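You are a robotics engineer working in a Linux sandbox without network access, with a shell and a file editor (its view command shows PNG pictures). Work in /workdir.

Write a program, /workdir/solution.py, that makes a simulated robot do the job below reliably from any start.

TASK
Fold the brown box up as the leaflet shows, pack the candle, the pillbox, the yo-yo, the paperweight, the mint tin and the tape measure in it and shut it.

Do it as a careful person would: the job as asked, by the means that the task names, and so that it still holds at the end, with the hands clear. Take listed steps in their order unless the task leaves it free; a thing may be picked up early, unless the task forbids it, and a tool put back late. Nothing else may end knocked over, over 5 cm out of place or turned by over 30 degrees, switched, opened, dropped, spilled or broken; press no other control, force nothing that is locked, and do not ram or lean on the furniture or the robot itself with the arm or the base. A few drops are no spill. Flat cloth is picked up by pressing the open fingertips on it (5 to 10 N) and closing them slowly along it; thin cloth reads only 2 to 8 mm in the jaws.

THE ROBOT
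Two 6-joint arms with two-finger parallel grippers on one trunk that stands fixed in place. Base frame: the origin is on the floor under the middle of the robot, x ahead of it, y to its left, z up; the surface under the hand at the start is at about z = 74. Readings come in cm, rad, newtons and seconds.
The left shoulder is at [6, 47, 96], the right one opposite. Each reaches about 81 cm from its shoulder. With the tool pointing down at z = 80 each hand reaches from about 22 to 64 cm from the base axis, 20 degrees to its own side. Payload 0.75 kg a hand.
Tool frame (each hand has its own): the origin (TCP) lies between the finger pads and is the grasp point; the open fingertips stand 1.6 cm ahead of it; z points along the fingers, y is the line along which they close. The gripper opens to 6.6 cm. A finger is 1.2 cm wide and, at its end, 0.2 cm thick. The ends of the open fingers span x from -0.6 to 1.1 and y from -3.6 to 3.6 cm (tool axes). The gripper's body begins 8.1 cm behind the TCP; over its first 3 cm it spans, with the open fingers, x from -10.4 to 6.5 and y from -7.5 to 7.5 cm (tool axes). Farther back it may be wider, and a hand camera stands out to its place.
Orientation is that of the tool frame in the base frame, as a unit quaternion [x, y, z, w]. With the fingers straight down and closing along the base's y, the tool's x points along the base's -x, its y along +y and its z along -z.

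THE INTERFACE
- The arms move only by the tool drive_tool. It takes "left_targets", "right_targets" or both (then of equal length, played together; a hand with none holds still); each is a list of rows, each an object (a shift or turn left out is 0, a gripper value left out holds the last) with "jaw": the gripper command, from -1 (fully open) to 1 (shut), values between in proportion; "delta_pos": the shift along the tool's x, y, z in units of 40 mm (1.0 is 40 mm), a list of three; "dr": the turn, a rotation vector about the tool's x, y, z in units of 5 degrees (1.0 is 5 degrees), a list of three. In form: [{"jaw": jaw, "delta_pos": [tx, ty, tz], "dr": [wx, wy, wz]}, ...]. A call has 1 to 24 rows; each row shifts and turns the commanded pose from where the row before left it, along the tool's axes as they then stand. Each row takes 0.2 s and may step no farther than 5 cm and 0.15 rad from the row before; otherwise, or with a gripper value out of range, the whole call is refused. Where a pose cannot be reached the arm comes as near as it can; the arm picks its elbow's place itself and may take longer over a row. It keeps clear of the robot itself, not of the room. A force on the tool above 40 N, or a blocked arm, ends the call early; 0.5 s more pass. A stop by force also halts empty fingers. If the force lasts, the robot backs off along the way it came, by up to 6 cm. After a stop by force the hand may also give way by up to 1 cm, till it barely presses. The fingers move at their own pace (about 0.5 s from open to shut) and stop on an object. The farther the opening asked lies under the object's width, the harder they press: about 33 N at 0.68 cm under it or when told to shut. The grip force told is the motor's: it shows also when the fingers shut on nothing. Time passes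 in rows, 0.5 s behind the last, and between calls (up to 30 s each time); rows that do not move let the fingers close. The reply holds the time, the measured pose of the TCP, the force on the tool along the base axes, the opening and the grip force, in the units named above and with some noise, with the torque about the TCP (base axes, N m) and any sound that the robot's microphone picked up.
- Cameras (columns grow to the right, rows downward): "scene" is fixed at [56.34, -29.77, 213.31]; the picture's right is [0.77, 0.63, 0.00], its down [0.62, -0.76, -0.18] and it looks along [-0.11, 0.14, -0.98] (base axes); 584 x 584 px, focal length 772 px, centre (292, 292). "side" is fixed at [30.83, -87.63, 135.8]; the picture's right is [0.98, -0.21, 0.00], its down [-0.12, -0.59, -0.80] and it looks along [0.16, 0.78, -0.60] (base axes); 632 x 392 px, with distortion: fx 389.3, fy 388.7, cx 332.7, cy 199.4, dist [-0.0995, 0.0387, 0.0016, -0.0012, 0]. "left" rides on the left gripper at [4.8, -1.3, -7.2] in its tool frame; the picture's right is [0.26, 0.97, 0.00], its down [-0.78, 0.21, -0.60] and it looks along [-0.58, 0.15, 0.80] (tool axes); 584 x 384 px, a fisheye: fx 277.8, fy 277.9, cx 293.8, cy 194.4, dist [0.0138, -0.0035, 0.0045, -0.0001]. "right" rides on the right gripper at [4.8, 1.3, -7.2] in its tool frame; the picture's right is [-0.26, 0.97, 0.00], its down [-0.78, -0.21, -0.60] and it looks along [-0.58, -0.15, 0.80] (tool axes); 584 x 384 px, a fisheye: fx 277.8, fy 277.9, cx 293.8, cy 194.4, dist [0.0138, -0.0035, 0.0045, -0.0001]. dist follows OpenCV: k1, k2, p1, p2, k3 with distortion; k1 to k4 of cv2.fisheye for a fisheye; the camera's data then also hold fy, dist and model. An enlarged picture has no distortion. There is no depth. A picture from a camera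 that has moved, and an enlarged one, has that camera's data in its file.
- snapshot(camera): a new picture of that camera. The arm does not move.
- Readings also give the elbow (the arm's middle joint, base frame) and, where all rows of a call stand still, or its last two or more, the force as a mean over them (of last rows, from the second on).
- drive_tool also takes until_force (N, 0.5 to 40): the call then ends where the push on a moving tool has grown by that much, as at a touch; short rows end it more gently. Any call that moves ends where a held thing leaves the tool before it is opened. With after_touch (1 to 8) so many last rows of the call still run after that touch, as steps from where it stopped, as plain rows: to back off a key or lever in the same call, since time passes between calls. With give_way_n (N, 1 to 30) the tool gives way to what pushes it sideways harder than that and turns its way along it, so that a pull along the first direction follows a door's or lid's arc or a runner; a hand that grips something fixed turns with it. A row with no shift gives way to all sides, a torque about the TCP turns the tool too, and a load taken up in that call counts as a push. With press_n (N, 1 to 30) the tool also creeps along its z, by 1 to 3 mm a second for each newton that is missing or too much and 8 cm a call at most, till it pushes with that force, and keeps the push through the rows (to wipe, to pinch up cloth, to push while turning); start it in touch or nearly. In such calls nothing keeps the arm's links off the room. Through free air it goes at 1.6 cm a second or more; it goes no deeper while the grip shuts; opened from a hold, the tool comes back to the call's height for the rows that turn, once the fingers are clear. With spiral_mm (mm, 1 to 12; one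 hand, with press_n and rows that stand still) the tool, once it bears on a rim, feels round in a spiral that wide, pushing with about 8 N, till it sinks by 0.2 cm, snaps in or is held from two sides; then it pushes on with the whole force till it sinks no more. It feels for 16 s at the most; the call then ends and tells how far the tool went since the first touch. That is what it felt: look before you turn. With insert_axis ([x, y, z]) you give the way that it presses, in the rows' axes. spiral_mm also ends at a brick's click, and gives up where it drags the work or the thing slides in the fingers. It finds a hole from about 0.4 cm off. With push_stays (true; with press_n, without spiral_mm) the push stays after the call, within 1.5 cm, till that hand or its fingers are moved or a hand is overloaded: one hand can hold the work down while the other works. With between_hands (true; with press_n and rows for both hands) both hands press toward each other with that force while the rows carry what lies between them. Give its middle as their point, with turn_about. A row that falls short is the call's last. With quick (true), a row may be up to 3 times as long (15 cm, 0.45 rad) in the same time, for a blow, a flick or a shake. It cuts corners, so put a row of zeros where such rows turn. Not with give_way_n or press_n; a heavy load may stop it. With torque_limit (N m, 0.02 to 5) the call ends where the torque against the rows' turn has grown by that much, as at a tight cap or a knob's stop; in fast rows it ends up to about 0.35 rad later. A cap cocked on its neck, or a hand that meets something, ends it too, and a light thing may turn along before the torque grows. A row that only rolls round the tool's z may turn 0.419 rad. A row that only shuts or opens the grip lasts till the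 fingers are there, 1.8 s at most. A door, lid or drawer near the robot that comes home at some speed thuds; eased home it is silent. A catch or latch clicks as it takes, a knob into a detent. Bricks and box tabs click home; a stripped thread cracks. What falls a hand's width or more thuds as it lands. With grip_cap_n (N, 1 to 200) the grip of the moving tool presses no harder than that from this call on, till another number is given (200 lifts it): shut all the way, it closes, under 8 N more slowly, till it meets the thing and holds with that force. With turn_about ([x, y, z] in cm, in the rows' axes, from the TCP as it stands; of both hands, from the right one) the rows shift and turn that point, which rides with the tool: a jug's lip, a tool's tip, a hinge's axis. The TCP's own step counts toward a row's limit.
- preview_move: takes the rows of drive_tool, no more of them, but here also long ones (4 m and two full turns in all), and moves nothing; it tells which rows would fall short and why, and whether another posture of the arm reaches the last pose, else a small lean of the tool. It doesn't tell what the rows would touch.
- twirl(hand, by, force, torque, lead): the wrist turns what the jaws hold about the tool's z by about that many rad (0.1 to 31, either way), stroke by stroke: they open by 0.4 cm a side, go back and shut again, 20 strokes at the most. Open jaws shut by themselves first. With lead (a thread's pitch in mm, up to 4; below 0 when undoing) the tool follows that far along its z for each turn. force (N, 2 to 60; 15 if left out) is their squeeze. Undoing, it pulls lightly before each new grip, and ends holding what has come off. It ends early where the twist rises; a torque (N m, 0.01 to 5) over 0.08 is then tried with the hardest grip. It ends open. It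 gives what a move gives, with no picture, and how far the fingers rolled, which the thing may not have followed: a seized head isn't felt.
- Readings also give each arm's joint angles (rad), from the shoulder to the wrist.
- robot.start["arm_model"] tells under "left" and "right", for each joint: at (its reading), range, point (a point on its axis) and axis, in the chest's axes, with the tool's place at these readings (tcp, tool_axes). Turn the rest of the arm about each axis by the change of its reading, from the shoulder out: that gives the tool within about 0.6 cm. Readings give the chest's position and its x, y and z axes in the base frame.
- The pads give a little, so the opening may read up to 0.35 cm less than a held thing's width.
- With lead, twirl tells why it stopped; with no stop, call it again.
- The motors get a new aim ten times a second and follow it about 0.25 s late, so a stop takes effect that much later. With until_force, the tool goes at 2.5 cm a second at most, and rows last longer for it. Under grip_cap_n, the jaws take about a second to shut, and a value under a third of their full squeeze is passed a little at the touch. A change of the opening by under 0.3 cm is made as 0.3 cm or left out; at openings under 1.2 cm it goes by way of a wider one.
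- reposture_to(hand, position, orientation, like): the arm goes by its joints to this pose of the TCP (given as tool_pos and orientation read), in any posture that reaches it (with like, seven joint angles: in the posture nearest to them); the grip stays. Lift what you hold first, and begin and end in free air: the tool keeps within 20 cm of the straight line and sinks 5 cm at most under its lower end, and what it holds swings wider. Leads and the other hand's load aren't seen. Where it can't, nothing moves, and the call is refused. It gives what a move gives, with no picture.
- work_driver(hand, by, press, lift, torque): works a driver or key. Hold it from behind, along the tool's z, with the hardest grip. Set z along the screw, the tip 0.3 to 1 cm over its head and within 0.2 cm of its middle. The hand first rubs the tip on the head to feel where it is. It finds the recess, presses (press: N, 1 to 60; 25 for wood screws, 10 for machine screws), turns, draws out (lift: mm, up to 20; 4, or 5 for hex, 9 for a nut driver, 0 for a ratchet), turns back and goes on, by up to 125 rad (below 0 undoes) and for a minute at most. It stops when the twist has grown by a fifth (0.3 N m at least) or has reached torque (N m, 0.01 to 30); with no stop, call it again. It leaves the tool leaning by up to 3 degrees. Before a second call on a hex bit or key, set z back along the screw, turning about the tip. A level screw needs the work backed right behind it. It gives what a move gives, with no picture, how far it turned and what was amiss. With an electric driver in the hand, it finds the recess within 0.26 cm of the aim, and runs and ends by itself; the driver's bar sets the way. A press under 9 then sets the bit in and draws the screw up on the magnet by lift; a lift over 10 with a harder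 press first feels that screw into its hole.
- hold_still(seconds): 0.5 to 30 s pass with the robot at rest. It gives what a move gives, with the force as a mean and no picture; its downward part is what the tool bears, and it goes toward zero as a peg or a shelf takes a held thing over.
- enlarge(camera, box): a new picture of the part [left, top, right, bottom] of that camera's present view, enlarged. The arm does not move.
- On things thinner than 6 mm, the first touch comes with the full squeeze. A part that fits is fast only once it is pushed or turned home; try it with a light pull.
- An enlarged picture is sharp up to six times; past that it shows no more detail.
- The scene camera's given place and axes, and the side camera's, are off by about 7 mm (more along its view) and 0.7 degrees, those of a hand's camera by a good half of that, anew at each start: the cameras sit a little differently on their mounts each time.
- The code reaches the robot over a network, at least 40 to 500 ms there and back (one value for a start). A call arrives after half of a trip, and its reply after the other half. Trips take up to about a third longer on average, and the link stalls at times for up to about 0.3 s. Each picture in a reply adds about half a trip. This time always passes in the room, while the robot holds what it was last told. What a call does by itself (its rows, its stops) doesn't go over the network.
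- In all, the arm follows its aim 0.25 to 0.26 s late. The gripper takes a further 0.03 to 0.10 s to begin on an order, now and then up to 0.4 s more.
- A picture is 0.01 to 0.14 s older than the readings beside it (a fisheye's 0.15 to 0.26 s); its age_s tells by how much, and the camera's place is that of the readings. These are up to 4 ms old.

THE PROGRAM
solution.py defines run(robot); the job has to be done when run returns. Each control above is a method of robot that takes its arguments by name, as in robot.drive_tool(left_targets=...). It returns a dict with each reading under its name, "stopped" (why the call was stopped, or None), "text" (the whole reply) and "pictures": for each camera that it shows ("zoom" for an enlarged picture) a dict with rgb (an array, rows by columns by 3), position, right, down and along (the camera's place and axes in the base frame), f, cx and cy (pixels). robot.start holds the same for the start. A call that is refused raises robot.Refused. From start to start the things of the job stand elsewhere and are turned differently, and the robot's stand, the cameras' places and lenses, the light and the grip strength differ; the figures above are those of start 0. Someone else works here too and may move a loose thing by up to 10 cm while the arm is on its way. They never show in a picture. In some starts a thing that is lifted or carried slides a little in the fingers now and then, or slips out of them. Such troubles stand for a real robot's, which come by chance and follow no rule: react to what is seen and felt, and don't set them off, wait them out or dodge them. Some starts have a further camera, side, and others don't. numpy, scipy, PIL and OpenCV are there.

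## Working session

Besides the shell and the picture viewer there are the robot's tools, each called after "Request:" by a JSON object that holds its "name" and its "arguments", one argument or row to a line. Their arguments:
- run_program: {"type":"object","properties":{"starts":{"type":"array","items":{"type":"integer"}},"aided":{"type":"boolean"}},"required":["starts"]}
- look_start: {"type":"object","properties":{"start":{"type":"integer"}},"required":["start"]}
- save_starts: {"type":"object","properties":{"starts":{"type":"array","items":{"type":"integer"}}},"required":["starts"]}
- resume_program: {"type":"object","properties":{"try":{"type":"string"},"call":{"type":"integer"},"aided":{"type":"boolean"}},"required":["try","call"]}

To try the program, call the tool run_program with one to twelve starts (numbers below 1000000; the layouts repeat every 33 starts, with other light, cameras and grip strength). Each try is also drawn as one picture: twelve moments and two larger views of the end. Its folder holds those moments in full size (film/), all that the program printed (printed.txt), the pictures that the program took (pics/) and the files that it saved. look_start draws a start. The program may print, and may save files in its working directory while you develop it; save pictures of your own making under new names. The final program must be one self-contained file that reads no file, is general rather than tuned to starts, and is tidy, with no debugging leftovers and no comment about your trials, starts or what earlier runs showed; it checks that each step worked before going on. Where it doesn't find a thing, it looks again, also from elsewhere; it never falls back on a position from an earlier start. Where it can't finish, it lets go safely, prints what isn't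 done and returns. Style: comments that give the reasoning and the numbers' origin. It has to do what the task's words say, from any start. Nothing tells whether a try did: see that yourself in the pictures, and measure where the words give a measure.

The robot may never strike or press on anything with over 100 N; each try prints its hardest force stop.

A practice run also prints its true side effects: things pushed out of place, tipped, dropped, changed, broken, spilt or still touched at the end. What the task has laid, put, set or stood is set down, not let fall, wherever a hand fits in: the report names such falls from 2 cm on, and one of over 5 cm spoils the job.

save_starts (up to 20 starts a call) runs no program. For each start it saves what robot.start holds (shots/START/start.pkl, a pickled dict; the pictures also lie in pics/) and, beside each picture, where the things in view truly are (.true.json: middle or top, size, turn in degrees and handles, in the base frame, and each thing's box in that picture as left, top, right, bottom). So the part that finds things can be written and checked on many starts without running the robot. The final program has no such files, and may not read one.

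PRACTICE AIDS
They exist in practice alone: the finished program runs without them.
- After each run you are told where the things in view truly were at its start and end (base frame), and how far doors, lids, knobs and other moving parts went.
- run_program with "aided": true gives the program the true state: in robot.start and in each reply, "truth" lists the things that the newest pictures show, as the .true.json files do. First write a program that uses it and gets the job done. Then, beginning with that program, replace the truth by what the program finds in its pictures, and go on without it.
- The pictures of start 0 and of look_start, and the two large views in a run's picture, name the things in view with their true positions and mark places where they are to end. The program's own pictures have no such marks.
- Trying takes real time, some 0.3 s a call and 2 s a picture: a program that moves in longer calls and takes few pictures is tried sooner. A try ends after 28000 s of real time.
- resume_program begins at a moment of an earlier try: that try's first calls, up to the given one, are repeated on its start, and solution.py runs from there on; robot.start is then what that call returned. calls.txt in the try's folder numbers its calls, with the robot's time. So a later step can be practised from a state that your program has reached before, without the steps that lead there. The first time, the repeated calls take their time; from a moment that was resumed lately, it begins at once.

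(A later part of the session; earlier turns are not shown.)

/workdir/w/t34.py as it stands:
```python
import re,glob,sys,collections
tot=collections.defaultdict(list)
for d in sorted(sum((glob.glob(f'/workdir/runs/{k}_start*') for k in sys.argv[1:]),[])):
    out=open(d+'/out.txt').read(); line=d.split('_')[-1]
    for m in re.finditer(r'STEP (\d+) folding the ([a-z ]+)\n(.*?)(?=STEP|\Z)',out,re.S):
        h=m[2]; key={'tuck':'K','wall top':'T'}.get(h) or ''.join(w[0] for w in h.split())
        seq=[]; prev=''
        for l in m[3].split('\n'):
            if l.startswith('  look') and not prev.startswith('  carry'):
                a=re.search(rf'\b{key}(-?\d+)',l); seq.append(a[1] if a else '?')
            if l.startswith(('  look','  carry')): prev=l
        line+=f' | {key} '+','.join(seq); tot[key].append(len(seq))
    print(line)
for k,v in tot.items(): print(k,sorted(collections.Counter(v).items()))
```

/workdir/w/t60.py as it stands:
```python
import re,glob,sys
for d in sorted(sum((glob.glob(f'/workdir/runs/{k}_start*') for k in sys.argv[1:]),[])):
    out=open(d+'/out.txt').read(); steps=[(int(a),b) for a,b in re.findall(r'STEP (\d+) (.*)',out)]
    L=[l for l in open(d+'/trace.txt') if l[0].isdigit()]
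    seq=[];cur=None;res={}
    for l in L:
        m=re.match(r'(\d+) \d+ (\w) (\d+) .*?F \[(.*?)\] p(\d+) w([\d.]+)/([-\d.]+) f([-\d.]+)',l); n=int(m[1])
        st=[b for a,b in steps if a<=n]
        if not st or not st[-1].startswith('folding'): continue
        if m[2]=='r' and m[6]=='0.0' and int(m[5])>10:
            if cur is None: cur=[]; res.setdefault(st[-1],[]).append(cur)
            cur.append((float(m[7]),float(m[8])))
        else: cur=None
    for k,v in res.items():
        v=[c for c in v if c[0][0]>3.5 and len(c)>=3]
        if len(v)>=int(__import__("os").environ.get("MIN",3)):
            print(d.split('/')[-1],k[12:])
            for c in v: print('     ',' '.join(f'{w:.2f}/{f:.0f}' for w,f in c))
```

Request:
{"name": "run_program", "arguments": {
  "starts": [181,188,190,192,194,179,185,166,167,172]
}}

```text
start 181: the program ran to its end; ended at 554 s after 295 calls; force stops 1, the hardest at 40 N; side effects: none; picture: runs/124_start181/film.png
truly, at the start (base frame, cm): brown box middle [41.4, -8.8, 74.1], turned 164.0 degrees; candle middle [57.8, 14.8, 76.2], turned 83.0 degrees; brown box inside top [41.4, -8.9, 74.3], turned 164.0 degrees; pillbox middle [59.0, 23.7, 75.8], turned 83.0 degrees; yo-yo middle [48.9, 15.9, 76.2], turned 83.0 degrees; paperweight middle [50.1, 24.9, 75.9], turned 83.0 degrees; mint tin middle [40.0, 17.1, 75.7], turned 83.0 degrees; tape measure middle [41.4, 26.0, 75.7], turned 83.0 degrees; brown box right side middle [29.5, -5.4, 74.1], turned to 0.0 degrees (shut 90.0, open 0.0); brown box right back ear middle [26.6, -15.9, 74.1], turned to 0.0 degrees (shut 90.0, open 0.0); brown box right front ear middle [32.5, 5.3, 74.1], turned to -0.0 degrees (shut 90.0, open 0.0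); blue kit board middle [49.5, 20.4, 74.4], turned 83.0 degrees; brown box back wall middle [38.5, -19.3, 74.1], turned to -0.0 degrees (shut 90.0, open 0.0); brown box front wall middle [44.4, 1.8, 74.1], turned to -0.0 degrees (shut 90.0, open 0.0); brown box right lid wing middle [24.6, -26.5, 74.1], turned to 0.0 degrees (shut 90.0, open 0.0); brown box wall top middle [45.1, 4.2, 74.1], turned to -0.0 degrees (shut 90.0, open 0.0)
truly, at the end (base frame, cm): brown box middle [43.7, -9.7, 74.2], turned 170.0 degrees; candle middle [57.8, 14.8, 76.2], turned 83.0 degrees; brown box inside top [43.7, -9.9, 74.3], turned 170.0 degrees; pillbox middle [59.0, 23.7, 75.8], turned 83.0 degrees; yo-yo middle [48.9, 15.9, 76.2], turned 83.0 degrees; paperweight middle [50.1, 24.9, 75.9], turned 83.0 degrees; mint tin middle [40.0, 17.1, 75.7], turned 83.0 degrees; tape measure middle [41.4, 26.0, 75.7], turned 83.0 degrees; brown box lid flap middle [38.2, -40.5, 74.2], turned to 0.2 degrees (shut 90.0, open 0.0); brown box lid middle [40.0, -30.7, 74.1], turned to 0.0 degrees (shut 90.0, open 0.0); brown box left lid wing middle [51.2, -33.0, 74.2], turned to 0.1 degrees (shut 90.0, open 0.0); blue kit board middle [49.5, 20.4, 74.4], turned 83.0 degrees; brown box right front ear middle [35.2, 3.2, 76.4], turned to -1.6 degrees (shut 90.0, open 0.0); brown box right lid wing middle [28.7, -29.0, 74.2], turned to 0.1 degrees (shut 90.0, open 0.0); brown box inner wall middle [46.5, 6.1, 74.3], turned to 0.1 degrees (shut 90.0, open 0.0); brown box left back ear middle [52.2, -22.3, 76.4], turned to -0.6 degrees (shut 90.0, open 0.0)
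truly, parts that move: brown box right side turns from 90 (shut) to 0 (open) degrees: 0 at the start, 0 to 142 on the way, 79.7 at the end; brown box right back ear turns from 90 (shut) to 0 (open) degrees: 0 at the start, -16.8 to 0.1 on the way, -1.6 at the end; brown box right front ear turns from 90 (shut) to 0 (open) degrees: -0 at the start, -16.9 to -0 on the way, -1.6 at the end; brown box back wall turns from 90 (shut) to 0 (open) degrees: -0 at the start, -1.9 to 0.3 on the way, -0 at the end; brown box front wall turns from 90 (shut) to 0 (open) degrees: -0 at the start, -0 to 1.2 on the way, 0.7 at the end; brown box right lid wing turns from 90 (shut) to 0 (open) degrees: 0 at the start, 0 to 0.1 on the way, 0.1 at the end; brown box wall top turns from 90 (shut) to 0 (open) degrees: -0 at the start, -0 to 0.2 on the way, 0.2 at the end; brown box left lid wing turns from 90 (shut) to 0 (open) degrees: 0 at the start, 0 to 0.1 on the way, 0.1 at the end

start 188: the program ran to its end; ended at 570 s after 315 calls; force stops 1, the hardest at 40 N; side effects: none; picture: runs/124_start188/film.png
truly, at the start (base frame, cm): brown box middle [41.7, -18.4, 74.1], turned 156.0 degrees; candle middle [31.7, 19.7, 76.2], turned -98.0 degrees; brown box inside top [41.6, -18.5, 74.3], turned 156.0 degrees; pillbox middle [30.4, 10.7, 75.8], turned -98.0 degrees; yo-yo middle [40.6, 18.4, 76.2], turned -98.0 degrees; paperweight middle [39.3, 9.5, 75.9], turned -98.0 degrees; mint tin middle [49.5, 17.1, 75.7], turned -98.0 degrees; tape measure middle [48.0, 8.3, 75.7], turned -98.0 degrees; blue kit board middle [39.9, 13.9, 74.4], turned -98.0 degrees; brown box right side middle [30.3, -13.4, 74.1], turned to 0.0 degrees (shut 90.0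, open 0.0); brown box right front ear middle [34.8, -3.2, 74.1], turned to -0.0 degrees (shut 90.0, open 0.0); brown box right back ear middle [26.0, -23.4, 74.1], turned to 0.0 degrees (shut 90.0, open 0.0); brown box front wall middle [46.1, -8.4, 74.1], turned to -0.0 degrees (shut 90.0, open 0.0); brown box wall top middle [47.1, -6.0, 74.1], turned to -0.0 degrees (shut 90.0, open 0.0); brown box inner wall middle [48.1, -3.7, 74.1], turned to 0.0 degrees (shut 90.0, open 0.0); brown box back wall middle [37.3, -28.4, 74.1], turned to -0.0 degrees (shut 90.0, open 0.0)
truly, at the end (base frame, cm): brown box middle [45.8, -19.7, 74.2], turned 154.0 degrees; candle middle [31.7, 19.7, 76.2], turned -98.0 degrees; brown box inside top [45.7, -19.9, 74.3], turned 154.0 degrees; pillbox middle [30.4, 10.7, 75.8], turned -98.0 degrees; yo-yo middle [40.6, 18.4, 76.2], turned -98.0 degrees; paperweight middle [39.3, 9.5, 75.9], turned -98.0 degrees; mint tin middle [49.5, 17.1, 75.7], turned -98.0 degrees; tape measure middle [48.0, 8.3, 75.7], turned -98.0 degrees; brown box lid flap middle [32.2, -47.9, 74.2], turned to 0.0 degrees (shut 90.0, open 0.0); brown box left lid wing middle [46.7, -44.2, 74.2], turned to 0.5 degrees (shut 90.0, open 0.0); brown box lid middle [36.5, -39.0, 74.1], turned to 0.0 degrees (shut 90.0, open 0.0); blue kit board middle [39.9, 13.9, 74.4], turned -98.0 degrees; brown box left back ear middle [50.9, -34.2, 76.3], turned to -9.0 degrees (shut 90.0, open 0.0); brown box right lid wing middle [26.1, -34.3, 74.2], turned to 0.2 degrees (shut 90.0, open 0.0); brown box back wall middle [41.0, -29.6, 74.1], turned to -0.0 degrees (shut 90.0, open 0.0); brown box right back ear middle [31.4, -24.9, 76.3], turned to -5.8 degrees (shut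 90.0, open 0.0)
truly, parts that move: brown box right side turns from 90 (shut) to 0 (open) degrees: 0 at the start, 0 to 143.8 on the way, 81.8 at the end; brown box right front ear turns from 90 (shut) to 0 (open) degrees: -0 at the start, -20 to 0.5 on the way, -5.8 at the end; brown box right back ear turns from 90 (shut) to 0 (open) degrees: 0 at the start, -20 to 0.1 on the way, -5.8 at the end; brown box front wall turns from 90 (shut) to 0 (open) degrees: -0 at the start, -0 to 0.6 on the way, -0 at the end; brown box wall top turns from 90 (shut) to 0 (open) degrees: -0 at the start, -0 to 0.1 on the way, 0 at the end; brown box inner wall turns from 90 (shut) to 0 (open) degrees: 0 at the start, 0 to 0 on the way, 0 at the end; brown box back wall turns from 90 (shut) to 0 (open) degrees: -0 at the start, -0.6 to 0.4 on the way, -0 at the end; brown box left lid wing turns from 90 (shut) to 0 (open) degrees: 0 at the start, 0 to 0.5 on the way, 0.5 at the end

start 190: the program ran to its end; ended at 414 s after 263 calls; force stops 0; side effects: none; picture: runs/124_start190/film.png
truly, at the start (base frame, cm): brown box middle [42.5, -14.9, 74.1], turned 162.0 degrees; candle middle [30.8, 26.1, 76.2], turned -91.0 degrees; brown box inside top [42.5, -15.0, 74.3], turned 162.0 degrees; pillbox middle [30.6, 17.1, 75.8], turned -91.0 degrees; yo-yo middle [39.8, 26.0, 76.2], turned -91.0 degrees; paperweight middle [39.6, 17.0, 75.9], turned -91.0 degrees; mint tin middle [48.8, 25.9, 75.7], turned -91.0 degrees; tape measure middle [48.4, 16.9, 75.7], turned -91.0 degrees; brown box right front ear middle [34.1, -0.5, 74.1], turned to -0.0 degrees (shut 90.0, open 0.0); brown box right side middle [30.7, -11.1, 74.1], turned to 0.0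 degrees (shut 90.0, open 0.0); brown box front wall middle [45.9, -4.5, 74.1], turned to -0.0 degrees (shut 90.0, open 0.0); blue kit board middle [39.7, 21.5, 74.4], turned -91.0 degrees; brown box wall top middle [46.7, -2.0, 74.1], turned to -0.0 degrees (shut 90.0, open 0.0); brown box inner wall middle [47.4, 0.4, 74.1], turned to 0.0 degrees (shut 90.0, open 0.0); brown box right back ear middle [27.4, -21.4, 74.1], turned to 0.0 degrees (shut 90.0, open 0.0); brown box back wall middle [39.2, -25.3, 74.1], turned to -0.0 degrees (shut 90.0, open 0.0)
truly, at the end (base frame, cm): brown box middle [42.4, -12.8, 74.2], turned 164.0 degrees; candle middle [30.8, 26.1, 76.2], turned -91.0 degrees; brown box inside top [42.4, -13.0, 74.3], turned 164.0 degrees; pillbox middle [30.6, 17.1, 75.8], turned -91.0 degrees; yo-yo middle [39.8, 26.0, 76.2], turned -91.0 degrees; paperweight middle [39.6, 17.0, 75.9], turned -91.0 degrees; mint tin middle [48.8, 25.9, 75.7], turned -91.0 degrees; tape measure middle [48.4, 16.9, 75.7], turned -91.0 degrees; brown box lid flap middle [33.7, -42.9, 74.2], turned to 0.1 degrees (shut 90.0, open 0.0); blue kit board middle [39.7, 21.5, 74.4], turned -91.0 degrees; brown box left lid wing middle [47.4, -36.8, 74.2], turned to 0.3 degrees (shut 90.0, open 0.0); brown box lid middle [36.5, -33.3, 74.1], turned to 0.0 degrees (shut 90.0, open 0.0); brown box right lid wing middle [25.4, -30.4, 74.2], turned to 0.0 degrees (shut 90.0, open 0.0); brown box left back ear middle [50.0, -26.3, 76.3], turned to -13.2 degrees (shut 90.0, open 0.0); brown box right front ear middle [35.2, 0.9, 76.3], turned to -4.1 degrees (shut 90.0, open 0.0); brown box back wall middle [39.4, -23.3, 74.2], turned to -0.0 degrees (shut 90.0, open 0.0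)
truly, parts that move: brown box right front ear turns from 90 (shut) to 0 (open) degrees: -0 at the start, -19.7 to 0.2 on the way, -4.1 at the end; brown box right side turns from 90 (shut) to 0 (open) degrees: 0 at the start, 0 to 143.2 on the way, 79.7 at the end; brown box front wall turns from 90 (shut) to 0 (open) degrees: -0 at the start, -0 to 0.6 on the way, 0.6 at the end; brown box wall top turns from 90 (shut) to 0 (open) degrees: -0 at the start, -0 to 0.1 on the way, 0.1 at the end; brown box inner wall turns from 90 (shut) to 0 (open) degrees: 0 at the start, 0 to 0.1 on the way, 0.1 at the end; brown box right back ear turns from 90 (shut) to 0 (open) degrees: 0 at the start, -19.7 to 0.9 on the way, -4.1 at the end; brown box back wall turns from 90 (shut) to 0 (open) degrees: -0 at the start, -1.2 to 0.2 on the way, -0 at the end; brown box left lid wing turns from 90 (shut) to 0 (open) degrees: 0 at the start, 0 to 0.3 on the way, 0.3 at the end

start 192: the program ran to its end; ended at 510 s after 337 calls; force stops 3, the hardest at 40 N; side effects: none; picture: runs/124_start192/film.png
truly, at the start (base frame, cm): brown box middle [44.0, -3.3, 74.1], turned 167.0 degrees; candle middle [36.2, 35.7, 76.2], turned -98.0 degrees; brown box inside top [44.0, -3.4, 74.3], turned 167.0 degrees; pillbox middle [35.0, 26.8, 75.8], turned -98.0 degrees; yo-yo middle [45.1, 34.5, 76.2], turned -98.0 degrees; paperweight middle [43.9, 25.6, 75.9], turned -98.0 degrees; mint tin middle [54.1, 33.2, 75.7], turned -98.0 degrees; tape measure middle [52.6, 24.4, 75.7], turned -98.0 degrees; brown box right side middle [32.0, -0.5, 74.1], turned to 0.0 degrees (shut 90.0, open 0.0); brown box right front ear middle [34.5, 10.4, 74.1],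 turned to -0.0 degrees (shut 90.0, open 0.0); brown box right back ear middle [29.5, -11.0, 74.1], turned to 0.0 degrees (shut 90.0, open 0.0); blue kit board middle [44.5, 30.0, 74.4], turned -98.0 degrees; brown box front wall middle [46.5, 7.4, 74.1], turned to -0.0 degrees (shut 90.0, open 0.0); brown box wall top middle [47.1, 9.9, 74.1], turned to -0.0 degrees (shut 90.0, open 0.0); brown box inner wall middle [47.7, 12.4, 74.1], turned to 0.0 degrees (shut 90.0, open 0.0); brown box back wall middle [41.6, -13.9, 74.1], turned to -0.0 degrees (shut 90.0, open 0.0)
truly, at the end (base frame, cm): brown box middle [36.4, -9.3, 74.2], turned 165.0 degrees; candle middle [36.2, 35.7, 76.2], turned -98.0 degrees; brown box inside top [36.4, -9.5, 74.3], turned 165.0 degrees; pillbox middle [35.0, 26.8, 75.8], turned -98.0 degrees; yo-yo middle [45.1, 34.5, 76.2], turned -98.0 degrees; paperweight middle [43.9, 25.6, 75.9], turned -98.0 degrees; mint tin middle [54.1, 33.2, 75.7], turned -98.0 degrees; tape measure middle [52.6, 24.4, 75.7], turned -98.0 degrees; brown box left lid wing middle [41.7, -33.2, 74.2], turned to 0.9 degrees (shut 90.0, open 0.0); brown box lid flap middle [28.1, -39.5, 74.2], turned to 0.2 degrees (shut 90.0, open 0.0); brown box lid middle [30.8, -29.9, 74.1], turned to -0.0 degrees (shut 90.0, open 0.0); brown box left back ear middle [43.8, -22.6, 76.3], turned to -1.4 degrees (shut 90.0, open 0.0); blue kit board middle [44.5, 30.0, 74.4], turned -98.0 degrees; brown box right front ear middle [29.0, 4.3, 76.3], turned to -4.8 degrees (shut 90.0, open 0.0); brown box back wall middle [33.5, -19.8, 74.1], turned to 0.0 degrees (shut 90.0, open 0.0); brown box right lid wing middle [19.7, -27.1, 74.2], turned to 0.3 degrees (shut 90.0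, open 0.0)
truly, parts that move: brown box right side turns from 90 (shut) to 0 (open) degrees: 0 at the start, 0 to 143.9 on the way, 79.7 at the end; brown box right front ear turns from 90 (shut) to 0 (open) degrees: -0 at the start, -17.5 to -0 on the way, -4.8 at the end; brown box right back ear turns from 90 (shut) to 0 (open) degrees: 0 at the start, -17.6 to 0.8 on the way, -4.8 at the end; brown box front wall turns from 90 (shut) to 0 (open) degrees: -0 at the start, -0 to 1.1 on the way, -0 at the end; brown box wall top turns from 90 (shut) to 0 (open) degrees: -0 at the start, -0 to 0.1 on the way, 0 at the end; brown box inner wall turns from 90 (shut) to 0 (open) degrees: 0 at the start, 0 to 0.1 on the way, 0 at the end; brown box back wall turns from 90 (shut) to 0 (open) degrees: -0 at the start, -1.5 to 0.4 on the way, 0 at the end; brown box lid turns from 90 (shut) to 0 (open) degrees: 0 at the start, -0.3 to 0.1 on the way, -0 at the end

start 194: the program ran to its end; ended at 521 s after 270 calls; force stops 0; side effects: none; picture: runs/124_start194/film.png
truly, at the start (base frame, cm): brown box middle [47.7, -18.3, 74.1], turned 169.0 degrees; candle middle [33.9, 17.0, 76.2], turned -87.0 degrees; brown box inside top [47.7, -18.4, 74.3], turned 169.0 degrees; pillbox middle [34.4, 8.1, 75.8], turned -87.0 degrees; yo-yo middle [42.9, 17.5, 76.2], turned -87.0 degrees; paperweight middle [43.4, 8.5, 75.9], turned -87.0 degrees; mint tin middle [51.9, 18.0, 75.7], turned -87.0 degrees; tape measure middle [52.1, 9.0, 75.7], turned -87.0 degrees; blue kit board middle [43.1, 13.0, 74.4], turned -87.0 degrees; brown box right front ear middle [37.6, -5.0, 74.1], turned to -0.0 degrees (shut 90.0, open 0.0); brown box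 right side middle [35.5, -16.0, 74.1], turned to 0.0 degrees (shut 90.0, open 0.0); brown box right back ear middle [33.6, -26.7, 74.1], turned to 0.0 degrees (shut 90.0, open 0.0); brown box inner wall middle [50.7, -2.5, 74.1], turned to 0.0 degrees (shut 90.0, open 0.0); brown box front wall middle [49.7, -7.5, 74.1], turned to -0.0 degrees (shut 90.0, open 0.0); brown box wall top middle [50.2, -5.0, 74.1], turned to -0.0 degrees (shut 90.0, open 0.0); brown box back wall middle [45.7, -29.0, 74.1], turned to -0.0 degrees (shut 90.0, open 0.0)
truly, at the end (base frame, cm): brown box middle [41.3, -18.2, 74.2], turned 167.0 degrees; candle middle [33.9, 17.0, 76.2], turned -87.0 degrees; brown box inside top [41.2, -18.4, 74.3], turned 167.0 degrees; pillbox middle [34.4, 8.1, 75.8], turned -87.0 degrees; yo-yo middle [42.9, 17.5, 76.2], turned -87.0 degrees; paperweight middle [43.4, 8.5, 75.9], turned -87.0 degrees; mint tin middle [51.9, 18.0, 75.7], turned -87.0 degrees; tape measure middle [52.1, 9.0, 75.7], turned -87.0 degrees; brown box lid flap middle [34.2, -48.7, 74.2], turned to 0.0 degrees (shut 90.0, open 0.0); brown box lid middle [36.5, -39.0, 74.1], turned to 0.0 degrees (shut 90.0, open 0.0); brown box left lid wing middle [47.6, -41.9, 74.2], turned to 0.0 degrees (shut 90.0, open 0.0); brown box right lid wing middle [25.3, -36.7, 74.2], turned to 0.2 degrees (shut 90.0, open 0.0); brown box left back ear middle [49.2, -31.2, 76.3], turned to -3.8 degrees (shut 90.0, open 0.0); blue kit board middle [43.1, 13.0, 74.4], turned -87.0 degrees; brown box back wall middle [38.8, -28.9, 74.1], turned to -0.0 degrees (shut 90.0, open 0.0); brown box right back ear middle [28.3, -26.3, 76.3], turned to -10.3 degrees (shut 90.0, open 0.0)
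truly, parts that move: brown box right front ear turns from 90 (shut) to 0 (open) degrees: -0 at the start, -29 to 0.1 on the way, -10.3 at the end; brown box right side turns from 90 (shut) to 0 (open) degrees: 0 at the start, 0 to 147.1 on the way, 83.8 at the end; brown box right back ear turns from 90 (shut) to 0 (open) degrees: 0 at the start, -28.9 to 0.4 on the way, -10.3 at the end; brown box inner wall turns from 90 (shut) to 0 (open) degrees: 0 at the start, 0 to 0.1 on the way, 0.1 at the end; brown box front wall turns from 90 (shut) to 0 (open) degrees: -0 at the start, -0 to 0.6 on the way, 0.6 at the end; brown box wall top turns from 90 (shut) to 0 (open) degrees: -0 at the start, -0 to 0.1 on the way, 0.1 at the end; brown box back wall turns from 90 (shut) to 0 (open) degrees: -0 at the start, -1 to 0.1 on the way, -0 at the end; brown box lid turns from 90 (shut) to 0 (open) degrees: 0 at the start, -0.1 to 0 on the way, 0 at the end

start 179: the program ran to its end; ended at 614 s after 335 calls; force stops 1, the hardest at 40 N; side effects: none; picture: runs/124_start179/film.png
truly, at the start (base frame, cm): brown box middle [46.0, -7.6, 74.1], turned 178.0 degrees; candle middle [35.5, 29.0, 76.2], turned -90.0 degrees; brown box inside top [46.0, -7.8, 74.3], turned 178.0 degrees; pillbox middle [35.5, 20.0, 75.8], turned -90.0 degrees; yo-yo middle [44.5, 29.0, 76.2], turned -90.0 degrees; paperweight middle [44.5, 20.0, 75.9], turned -90.0 degrees; mint tin middle [53.5, 29.0, 75.7], turned -90.0 degrees; tape measure middle [53.2, 20.0, 75.7], turned -90.0 degrees; brown box right front ear middle [34.1, 4.0, 74.1], turned to -0.0 degrees (shut 90.0, open 0.0); brown box right side middle [33.6, -7.1, 74.1], turned to 0.0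 degrees (shut 90.0, open 0.0); brown box right back ear middle [33.2, -18.0, 74.1], turned to 0.0 degrees (shut 90.0, open 0.0); brown box front wall middle [46.4, 3.3, 74.1], turned to -0.0 degrees (shut 90.0, open 0.0); brown box wall top middle [46.5, 5.9, 74.1], turned to -0.0 degrees (shut 90.0, open 0.0); brown box inner wall middle [46.6, 8.4, 74.1], turned to 0.0 degrees (shut 90.0, open 0.0); brown box back wall middle [45.6, -18.5, 74.1], turned to -0.0 degrees (shut 90.0, open 0.0); blue kit board middle [44.5, 24.5, 74.4], turned -90.0 degrees
truly, at the end (base frame, cm): brown box middle [36.8, -12.4, 74.2], turned 172.0 degrees; candle middle [35.5, 29.0, 76.2], turned -90.0 degrees; brown box inside top [36.7, -12.6, 74.3], turned 172.0 degrees; pillbox middle [35.5, 20.0, 75.8], turned -90.0 degrees; yo-yo middle [44.5, 29.0, 76.2], turned -90.0 degrees; paperweight middle [44.5, 20.0, 75.9], turned -90.0 degrees; mint tin middle [53.5, 29.0, 75.7], turned -90.0 degrees; tape measure middle [53.2, 20.0, 75.7], turned -90.0 degrees; brown box lid flap middle [32.6, -43.4, 74.2], turned to 0.0 degrees (shut 90.0, open 0.0); brown box lid middle [34.0, -33.5, 74.1], turned to 0.0 degrees (shut 90.0, open 0.0); brown box left lid wing middle [45.2, -35.3, 74.2], turned to 0.0 degrees (shut 90.0, open 0.0); brown box left back ear middle [45.8, -24.6, 76.4], turned to -1.8 degrees (shut 90.0, open 0.0); blue kit board middle [44.5, 24.5, 74.4], turned -90.0 degrees; brown box right lid wing middle [22.6, -32.3, 74.2], turned to 0.1 degrees (shut 90.0, open 0.0); brown box back wall middle [35.3, -23.2, 74.1], turned to -0.0 degrees (shut 90.0, open 0.0); brown box right back ear middle [24.6, -21.7, 76.3], turned to -7.0 degrees (shut 90.0, open 0.0)
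truly, parts that move: brown box right front ear turns from 90 (shut) to 0 (open) degrees: -0 at the start, -18 to -0 on the way, -7.1 at the end; brown box right side turns from 90 (shut) to 0 (open) degrees: 0 at the start, 0 to 143.9 on the way, 80.7 at the end; brown box right back ear turns from 90 (shut) to 0 (open) degrees: 0 at the start, -18 to 0 on the way, -7 at the end; brown box front wall turns from 90 (shut) to 0 (open) degrees: -0 at the start, -0 to 0.7 on the way, -0 at the end; brown box wall top turns from 90 (shut) to 0 (open) degrees: -0 at the start, -0 to 0.2 on the way, 0.1 at the end; brown box inner wall turns from 90 (shut) to 0 (open) degrees: 0 at the start, 0 to 0.1 on the way, 0.1 at the end; brown box back wall turns from 90 (shut) to 0 (open) degrees: -0 at the start, -1.3 to -0 on the way, -0 at the end; brown box lid flap turns from 90 (shut) to 0 (open) degrees: 0 at the start, 0 to 0 on the way, 0 at the end

start 185: the program ran to its end; ended at 516 s after 339 calls; force stops 1, the hardest at 40 N; side effects: none; picture: runs/124_start185/film.png
truly, at the start (base frame, cm): brown box middle [43.4, -0.8, 74.1], turned 178.0 degrees; candle middle [34.0, 31.9, 76.2], turned -88.0 degrees; brown box inside top [43.4, -1.0, 74.3], turned 178.0 degrees; pillbox middle [34.4, 22.9, 75.8], turned -88.0 degrees; yo-yo middle [43.0, 32.3, 76.2], turned -88.0 degrees; paperweight middle [43.3, 23.3, 75.9], turned -88.0 degrees; mint tin middle [52.0, 32.7, 75.7], turned -88.0 degrees; tape measure middle [52.1, 23.6, 75.7], turned -88.0 degrees; blue kit board middle [43.2, 27.8, 74.4], turned -88.0 degrees; brown box right side middle [31.0, -0.5, 74.1], turned to 0.0 degrees (shut 90.0, open 0.0); brown box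 right front ear middle [31.4, 10.7, 74.1], turned to -0.0 degrees (shut 90.0, open 0.0); brown box right back ear middle [30.7, -11.3, 74.1], turned to 0.0 degrees (shut 90.0, open 0.0); brown box inner wall middle [43.9, 15.2, 74.1], turned to 0.0 degrees (shut 90.0, open 0.0); brown box wall top middle [43.8, 12.7, 74.1], turned to -0.0 degrees (shut 90.0, open 0.0); brown box front wall middle [43.8, 10.1, 74.1], turned to -0.0 degrees (shut 90.0, open 0.0); brown box back wall middle [43.1, -11.8, 74.1], turned to -0.0 degrees (shut 90.0, open 0.0)
truly, at the end (base frame, cm): brown box middle [34.0, -11.8, 74.2], turned 178.0 degrees; candle middle [34.0, 31.9, 76.2], turned -88.0 degrees; brown box inside top [34.0, -11.9, 74.3], turned 178.0 degrees; pillbox middle [34.4, 22.9, 75.8], turned -88.0 degrees; yo-yo middle [43.0, 32.3, 76.2], turned -88.0 degrees; paperweight middle [43.3, 23.3, 75.9], turned -88.0 degrees; mint tin middle [52.0, 32.7, 75.7], turned -88.0 degrees; tape measure middle [52.1, 23.6, 75.7], turned -88.0 degrees; brown box lid flap middle [32.9, -43.0, 74.2], turned to 0.2 degrees (shut 90.0, open 0.0); brown box lid middle [33.3, -33.1, 74.1], turned to 0.0 degrees (shut 90.0, open 0.0); brown box left lid wing middle [44.7, -33.8, 74.2], turned to 0.0 degrees (shut 90.0, open 0.0); blue kit board middle [43.2, 27.8, 74.4], turned -88.0 degrees; brown box left back ear middle [44.2, -23.0, 76.3], turned to -2.1 degrees (shut 90.0, open 0.0); brown box right lid wing middle [21.8, -33.0, 74.2], turned to 0.4 degrees (shut 90.0, open 0.0); brown box back wall middle [33.6, -22.7, 74.1], turned to -0.0 degrees (shut 90.0, open 0.0); brown box right back ear middle [22.8, -22.2, 76.3], turned to -9.5 degrees (shut 90.0, open 0.0)
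truly, parts that move: brown box right side turns from 90 (shut) to 0 (open) degrees: 0 at the start, 0 to 146.9 on the way, 83 at the end; brown box right front ear turns from 90 (shut) to 0 (open) degrees: -0 at the start, -28.2 to -0 on the way, -9.6 at the end; brown box right back ear turns from 90 (shut) to 0 (open) degrees: 0 at the start, -28.1 to 0 on the way, -9.5 at the end; brown box inner wall turns from 90 (shut) to 0 (open) degrees: 0 at the start, 0 to 0.7 on the way, 0.6 at the end; brown box wall top turns from 90 (shut) to 0 (open) degrees: -0 at the start, -0 to 1 on the way, 0.8 at the end; brown box front wall turns from 90 (shut) to 0 (open) degrees: -0 at the start, -0 to 1.7 on the way, -0 at the end; brown box back wall turns from 90 (shut) to 0 (open) degrees: -0 at the start, -3.3 to 0.1 on the way, -0 at the end; brown box lid flap turns from 90 (shut) to 0 (open) degrees: 0 at the start, 0 to 0.2 on the way, 0.2 at the end

start 166: the program ran to its end; ended at 502 s after 316 calls; force stops 1, the hardest at 40 N; side effects: none; picture: runs/124_start166/film.png
truly, at the start (base frame, cm): brown box middle [44.0, -12.8, 74.1], turned 177.0 degrees; candle middle [52.3, 16.7, 76.2], turned 95.0 degrees; brown box inside top [43.9, -13.0, 74.3], turned 177.0 degrees; pillbox middle [51.5, 25.7, 75.8], turned 95.0 degrees; yo-yo middle [43.3, 15.9, 76.2], turned 95.0 degrees; paperweight middle [42.5, 24.9, 75.9], turned 95.0 degrees; mint tin middle [34.3, 15.1, 75.7], turned 95.0 degrees; tape measure middle [33.8, 24.1, 75.7], turned 95.0 degrees; blue kit board middle [42.9, 20.4, 74.4], turned 95.0 degrees; brown box right front ear middle [32.2, -0.9, 74.1], turned to -0.0 degrees (shut 90.0, open 0.0); brown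 box right side middle [31.6, -12.1, 74.1], turned to 0.0 degrees (shut 90.0, open 0.0); towel basket middle [63.5, 49.0, 77.5], turned -90.0 degrees; dishtowel middle [66.2, 47.7, 76.5], its own corners [[66.5, 60.6, 74.5], [59.3, 46.8, 74.7], [72.2, 36.2, 74.5], [72.5, 49.0, 76.1]], 22% lying open; brown box front wall middle [44.6, -1.9, 74.1], turned to -0.0 degrees (shut 90.0, open 0.0); brown box wall top middle [44.7, 0.7, 74.1], turned to -0.0 degrees (shut 90.0, open 0.0); brown box inner wall middle [44.9, 3.2, 74.1], turned to 0.0 degrees (shut 90.0, open 0.0)
truly, at the end (base frame, cm): brown box middle [35.2, -15.7, 74.2], turned 175.0 degrees; candle middle [52.3, 16.7, 76.2], turned 95.0 degrees; brown box inside top [35.2, -15.9, 74.3], turned 175.0 degrees; pillbox middle [51.5, 25.7, 75.8], turned 95.0 degrees; yo-yo middle [43.3, 15.9, 76.2], turned 95.0 degrees; paperweight middle [42.5, 24.9, 75.9], turned 95.0 degrees; mint tin middle [34.3, 15.1, 75.7], turned 95.0 degrees; tape measure middle [33.8, 24.1, 75.7], turned 95.0 degrees; brown box lid middle [33.2, -36.9, 74.1], turned to 0.0 degrees (shut 90.0, open 0.0); brown box left lid wing middle [44.5, -38.3, 74.2], turned to 0.1 degrees (shut 90.0, open 0.0); brown box lid flap middle [32.2, -46.9, 74.2], turned to 0.1 degrees (shut 90.0, open 0.0); brown box left back ear middle [44.6, -27.5, 76.4], turned to -0.3 degrees (shut 90.0, open 0.0); brown box back wall middle [34.2, -26.6, 74.1], turned to -0.0 degrees (shut 90.0, open 0.0); blue kit board middle [42.9, 20.4, 74.4], turned 95.0 degrees; brown box right lid wing middle [21.8, -36.2, 74.2], turned to 0.0 degrees (shut 90.0, open 0.0); brown box right back ear middle [23.3, -25.4, 76.3], turned to -11.0 degrees (shut 90.0, open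 0.0)
truly, parts that move: brown box right front ear turns from 90 (shut) to 0 (open) degrees: -0 at the start, -29.4 to -0 on the way, -11.1 at the end; brown box right side turns from 90 (shut) to 0 (open) degrees: 0 at the start, 0 to 147.3 on the way, 81.1 at the end; brown box front wall turns from 90 (shut) to 0 (open) degrees: -0 at the start, -0 to 1.1 on the way, -0 at the end; brown box wall top turns from 90 (shut) to 0 (open) degrees: -0 at the start, -0 to 0.4 on the way, 0.3 at the end; brown box inner wall turns from 90 (shut) to 0 (open) degrees: 0 at the start, 0 to 0.3 on the way, 0.3 at the end; brown box lid turns from 90 (shut) to 0 (open) degrees: 0 at the start, 0 to 0 on the way, 0 at the end; brown box back wall turns from 90 (shut) to 0 (open) degrees: -0 at the start, -0.8 to 0.3 on the way, -0 at the end; brown box left lid wing turns from 90 (shut) to 0 (open) degrees: 0 at the start, 0 to 0.1 on the way, 0.1 at the end

start 167: the program ran to its end; ended at 446 s after 290 calls; force stops 0; side effects: none; picture: runs/124_start167/film.png
truly, at the start (base frame, cm): brown box middle [44.5, -8.4, 74.1], turned 170.0 degrees; candle middle [66.8, 22.5, 76.2], turned 96.0 degrees; brown box inside top [44.4, -8.6, 74.3], turned 170.0 degrees; pillbox middle [65.9, 31.4, 75.8], turned 96.0 degrees; yo-yo middle [57.9, 21.5, 76.2], turned 96.0 degrees; paperweight middle [56.9, 30.5, 75.9], turned 96.0 degrees; mint tin middle [48.9, 20.6, 75.7], turned 96.0 degrees; tape measure middle [48.2, 29.5, 75.7], turned 96.0 degrees; brown box right side middle [32.2, -6.3, 74.1], turned to 0.0 degrees (shut 90.0, open 0.0); brown box right front ear middle [34.1, 4.7, 74.1], turned to -0.0 degrees (shut 90.0, open 0.0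); brown box right back ear middle [30.5, -17.1, 74.1], turned to 0.0 degrees (shut 90.0, open 0.0); brown box front wall middle [46.3, 2.4, 74.1], turned to -0.0 degrees (shut 90.0, open 0.0); brown box wall top middle [46.7, 4.9, 74.1], turned to -0.0 degrees (shut 90.0, open 0.0); brown box inner wall middle [47.1, 7.4, 74.1], turned to 0.0 degrees (shut 90.0, open 0.0); blue kit board middle [57.4, 26.0, 74.4], turned 96.0 degrees; brown box back wall middle [42.7, -19.2, 74.1], turned to -0.0 degrees (shut 90.0, open 0.0)
truly, at the end (base frame, cm): brown box middle [38.4, -9.1, 74.2], turned 166.0 degrees; candle middle [66.8, 22.5, 76.2], turned 96.0 degrees; brown box inside top [38.4, -9.2, 74.3], turned 166.0 degrees; pillbox middle [65.9, 31.4, 75.8], turned 96.0 degrees; yo-yo middle [57.9, 21.5, 76.2], turned 96.0 degrees; paperweight middle [56.9, 30.5, 75.9], turned 96.0 degrees; mint tin middle [48.9, 20.6, 75.7], turned 96.0 degrees; tape measure middle [48.2, 29.5, 75.7], turned 96.0 degrees; brown box lid flap middle [30.6, -39.4, 74.1], turned to 0.0 degrees (shut 90.0, open 0.0); brown box left lid wing middle [44.1, -32.9, 74.2], turned to 0.9 degrees (shut 90.0, open 0.0); brown box right front ear middle [30.8, 4.4, 76.3], turned to -3.5 degrees (shut 90.0, open 0.0); brown box lid middle [33.1, -29.7, 74.1], turned to -0.0 degrees (shut 90.0, open 0.0); brown box inner wall middle [42.4, 6.5, 74.2], turned to 0.1 degrees (shut 90.0, open 0.0); brown box wall top middle [41.8, 4.0, 74.2], turned to 0.1 degrees (shut 90.0, open 0.0); brown box left back ear middle [46.3, -22.3, 76.3], turned to -9.0 degrees (shut 90.0, open 0.0); yellow t-shirt middle [62.1, -63.1, 77.8], its own corners (two of the hem, then the upper outer ends) [[52.5, -66.3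, 74.7], [61.7, -66.6, 74.5], [69.0, -70.3, 74.8], [58.7, -53.6, 74.5]], the middle of its top edge [71.6, -59.1, 75.5], 23% lying open
truly, parts that move: brown box right side turns from 90 (shut) to 0 (open) degrees: 0 at the start, 0 to 142.9 on the way, 79.6 at the end; brown box right front ear turns from 90 (shut) to 0 (open) degrees: -0 at the start, -18.2 to -0 on the way, -3.5 at the end; brown box right back ear turns from 90 (shut) to 0 (open) degrees: 0 at the start, -18.2 to 0 on the way, -3.3 at the end; brown box front wall turns from 90 (shut) to 0 (open) degrees: -0 at the start, -0 to 0.8 on the way, 0 at the end; brown box wall top turns from 90 (shut) to 0 (open) degrees: -0 at the start, -0 to 0.2 on the way, 0.1 at the end; brown box inner wall turns from 90 (shut) to 0 (open) degrees: 0 at the start, 0 to 0.1 on the way, 0.1 at the end; brown box back wall turns from 90 (shut) to 0 (open) degrees: -0 at the start, -0.5 to 0.6 on the way, -0 at the end; brown box lid turns from 90 (shut) to 0 (open) degrees: 0 at the start, 0 to 0 on the way, -0 at the end

start 172: the program ran to its end; ended at 463 s after 295 calls; force stops 0; side effects: none; picture: runs/124_start172/film.png
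truly, at the start (base frame, cm): brown box middle [39.7, -10.1, 74.1], turned 170.0 degrees; candle middle [35.0, 25.9, 76.2], turned -92.0 degrees; brown box inside top [39.6, -10.2, 74.3], turned 170.0 degrees; pillbox middle [34.6, 16.9, 75.8], turned -92.0 degrees; yo-yo middle [44.0, 25.5, 76.2], turned -92.0 degrees; paperweight middle [43.6, 16.5, 75.9], turned -92.0 degrees; mint tin middle [53.0, 25.1, 75.7], turned -92.0 degrees; tape measure middle [52.3, 16.1, 75.7], turned -92.0 degrees; brown box front wall middle [41.5, 0.7, 74.1], turned to -0.0 degrees (shut 90.0, open 0.0); blue kit board middle [43.8, 21.0, 74.4], turned -92.0 degrees; brown box right side middle [27.4, -8.0, 74.1], turned to 0.0 degrees (shut 90.0, open 0.0); brown box right front ear middle [29.3, 3.1, 74.1], turned to -0.0 degrees (shut 90.0, open 0.0); brown box wall top middle [41.9, 3.3, 74.1], turned to -0.0 degrees (shut 90.0, open 0.0); brown box inner wall middle [42.4, 5.8, 74.1], turned to -0.0 degrees (shut 90.0, open 0.0); brown box back wall middle [37.8, -20.8, 74.1], turned to -0.0 degrees (shut 90.0, open 0.0); brown box right back ear middle [25.6, -18.7, 74.1], turned to 0.0 degrees (shut 90.0, open 0.0)
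truly, at the end (base frame, cm): brown box middle [44.8, -10.8, 74.2], turned 166.0 degrees; candle middle [35.0, 25.9, 76.2], turned -92.0 degrees; brown box inside top [44.7, -11.0, 74.3], turned 166.0 degrees; pillbox middle [34.6, 16.9, 75.8], turned -92.0 degrees; yo-yo middle [44.0, 25.5, 76.2], turned -92.0 degrees; paperweight middle [43.6, 16.5, 75.9], turned -92.0 degrees; mint tin middle [53.0, 25.1, 75.7], turned -92.0 degrees; tape measure middle [52.3, 16.1, 75.7], turned -92.0 degrees; brown box lid flap middle [37.3, -41.2, 74.2], turned to 0.1 degrees (shut 90.0, open 0.0); blue kit board middle [43.8, 21.0, 74.4], turned -92.0 degrees; brown box lid middle [39.6, -31.5, 74.1], turned to 0.0 degrees (shut 90.0, open 0.0); brown box left lid wing middle [50.7, -34.6, 74.2], turned to 0.4 degrees (shut 90.0, open 0.0); brown box right lid wing middle [28.5, -29.1, 74.2], turned to 0.2 degrees (shut 90.0, open 0.0); brown box right front ear middle [36.9, 2.6, 76.3], turned to -8.1 degrees (shut 90.0, open 0.0); brown box left back ear middle [52.8, -24.0, 76.3], turned to -8.7 degrees (shut 90.0, open 0.0); brown box back wall middle [42.1, -21.4, 74.1], turned to -0.0 degrees (shut 90.0, open 0.0)
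truly, parts that move: brown box front wall turns from 90 (shut) to 0 (open) degrees: -0 at the start, -0 to 0.4 on the way, -0 at the end; brown box right side turns from 90 (shut) to 0 (open) degrees: 0 at the start, 0 to 145.4 on the way, 83.4 at the end; brown box right front ear turns from 90 (shut) to 0 (open) degrees: -0 at the start, -24.7 to 0.5 on the way, -8.1 at the end; brown box wall top turns from 90 (shut) to 0 (open) degrees: -0 at the start, -0 to -0 on the way, 0 at the end; brown box inner wall turns from 90 (shut) to 0 (open) degrees: -0 at the start, -0 to -0 on the way, 0 at the end; brown box back wall turns from 90 (shut) to 0 (open) degrees: -0 at the start, -1.4 to 0.1 on the way, -0 at the end; brown box right back ear turns from 90 (shut) to 0 (open) degrees: 0 at the start, -24.7 to 0.8 on the way, -8.2 at the end; brown box left lid wing turns from 90 (shut) to 0 (open) degrees: 0 at the start, 0 to 0.5 on the way, 0.4 at the end
```

```bash
cd /workdir; MIN=1 python3 w/t60.py 124; python3 w/t34.py 124
```

```text
124_start166 near side
      5.48/10 5.44/11 5.36/13 5.26/12 2.12/0
124_start166 far side
      5.08/11 5.04/10 4.96/12 0.00/1
      5.24/11 5.20/10 5.20/13 5.12/11 5.04/12 4.20/13 4.16/12
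124_start167 near side
      4.78/10 4.75/9 4.70/14 1.05/0
      4.62/11 4.59/9 4.56/13 4.54/14 4.21/10 4.13/14 4.13/14
124_start167 far side
      5.43/10 5.40/9 2.51/0
      5.37/11 5.35/10 5.32/16 5.24/16 0.00/21
      5.37/9 5.35/11 5.32/16 5.24/14 4.16/16 4.10/16 4.10/16
124_start172 far side
      5.08/10 5.04/10 4.97/12 0.00/4
      4.90/10 4.86/9 4.85/13 4.80/12 4.22/13 4.22/12 4.18/13
124_start172 near side
      4.98/10 4.94/10 4.90/13 0.48/0
      4.48/11 4.38/9 4.37/14 4.33/13 4.30/12 4.22/12 4.18/13
124_start179 near side
      5.07/9 5.03/9 4.96/13 4.90/13 4.22/8 0.00/6
124_start179 far side
      4.83/9 4.79/10 4.69/12 4.62/12 0.00/0
124_start181 far side
      4.77/10 4.74/10 4.67/13 4.64/12 4.13/13 4.13/13
124_start181 near side
      5.89/9 5.86/9 3.30/0
      4.67/10 4.64/10 4.61/16 4.54/12 4.22/16 0.00/26 0.00/25
124_start185 near side
      4.58/10 4.56/10 4.54/16 4.51/14 1.68/0
      6.24/10 5.78/9 5.76/15 5.69/16 5.38/9 3.84/0
124_start185 far side
      5.54/9 5.50/9 5.40/13 2.26/0
      5.95/10 5.88/10 5.88/13 5.76/12 5.59/12 4.44/6 4.15/13
124_start188 far side
      4.90/9 4.87/9 4.79/13 4.72/12 0.00/25
      4.27/9 4.23/9 4.17/12 3.74/13 3.74/13 3.67/12
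124_start188 near side
      5.28/10 5.21/9 3.11/0
      4.83/9 4.79/9 4.79/16 4.72/15 4.23/16 4.23/16 4.20/14
124_start190 far side
      5.07/9 5.01/9 4.96/12 1.54/0
      4.65/10 4.62/10 4.59/13 4.56/13 4.51/13 4.20/13 4.17/12
124_start190 near side
      5.04/9 5.01/9 4.93/13 4.28/1
      5.15/9 5.10/10 5.10/13 5.01/12 4.28/9 4.20/13 4.14/12
124_start192 near side
      5.19/8 5.15/9 5.07/12 2.03/0
      4.88/10 4.85/10 4.85/13 4.79/13 4.26/13 4.22/13 4.20/12
124_start192 far side
      4.31/9 4.28/9 4.26/12 4.24/12 1.56/0
124_start194 far side
      5.59/9 5.54/9 5.43/13 1.47/0
      5.43/10 5.39/10 5.37/13 5.26/13 4.55/6 4.18/13 4.11/13
124_start194 near side
      5.32/9 5.28/9 5.19/13 5.13/11 4.18/6 4.14/13
start166 | ns 9,27,54,81 | fs 3,16,48,76,80
start167 | ns 0,21,78 | fs 0,9,15,45,80
start172 | fs 6,9,45,78 | ns 9,9,76,82
start179 | ns 10,30,63,74,80 | fs 3,14,57,75,80
start181 | fs 11,42,75,80 | ns 6,4,24,80
start185 | ns 0,0,0,30,76,78 | fs 4,18,74,78
start188 | fs 3,21,15,39,80 | ns 3,20,76,78
start190 | fs 10,21,45,80 | ns 3,24,78
start192 | ns -6,18,48,74,78 | fs 3,18,45,74,78
start194 | fs 6,21,72,80 | ns 21,82
ns [(2, 1), (3, 2), (4, 4), (5, 2), (6, 1)]
fs [(4, 5), (5, 5)]
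```

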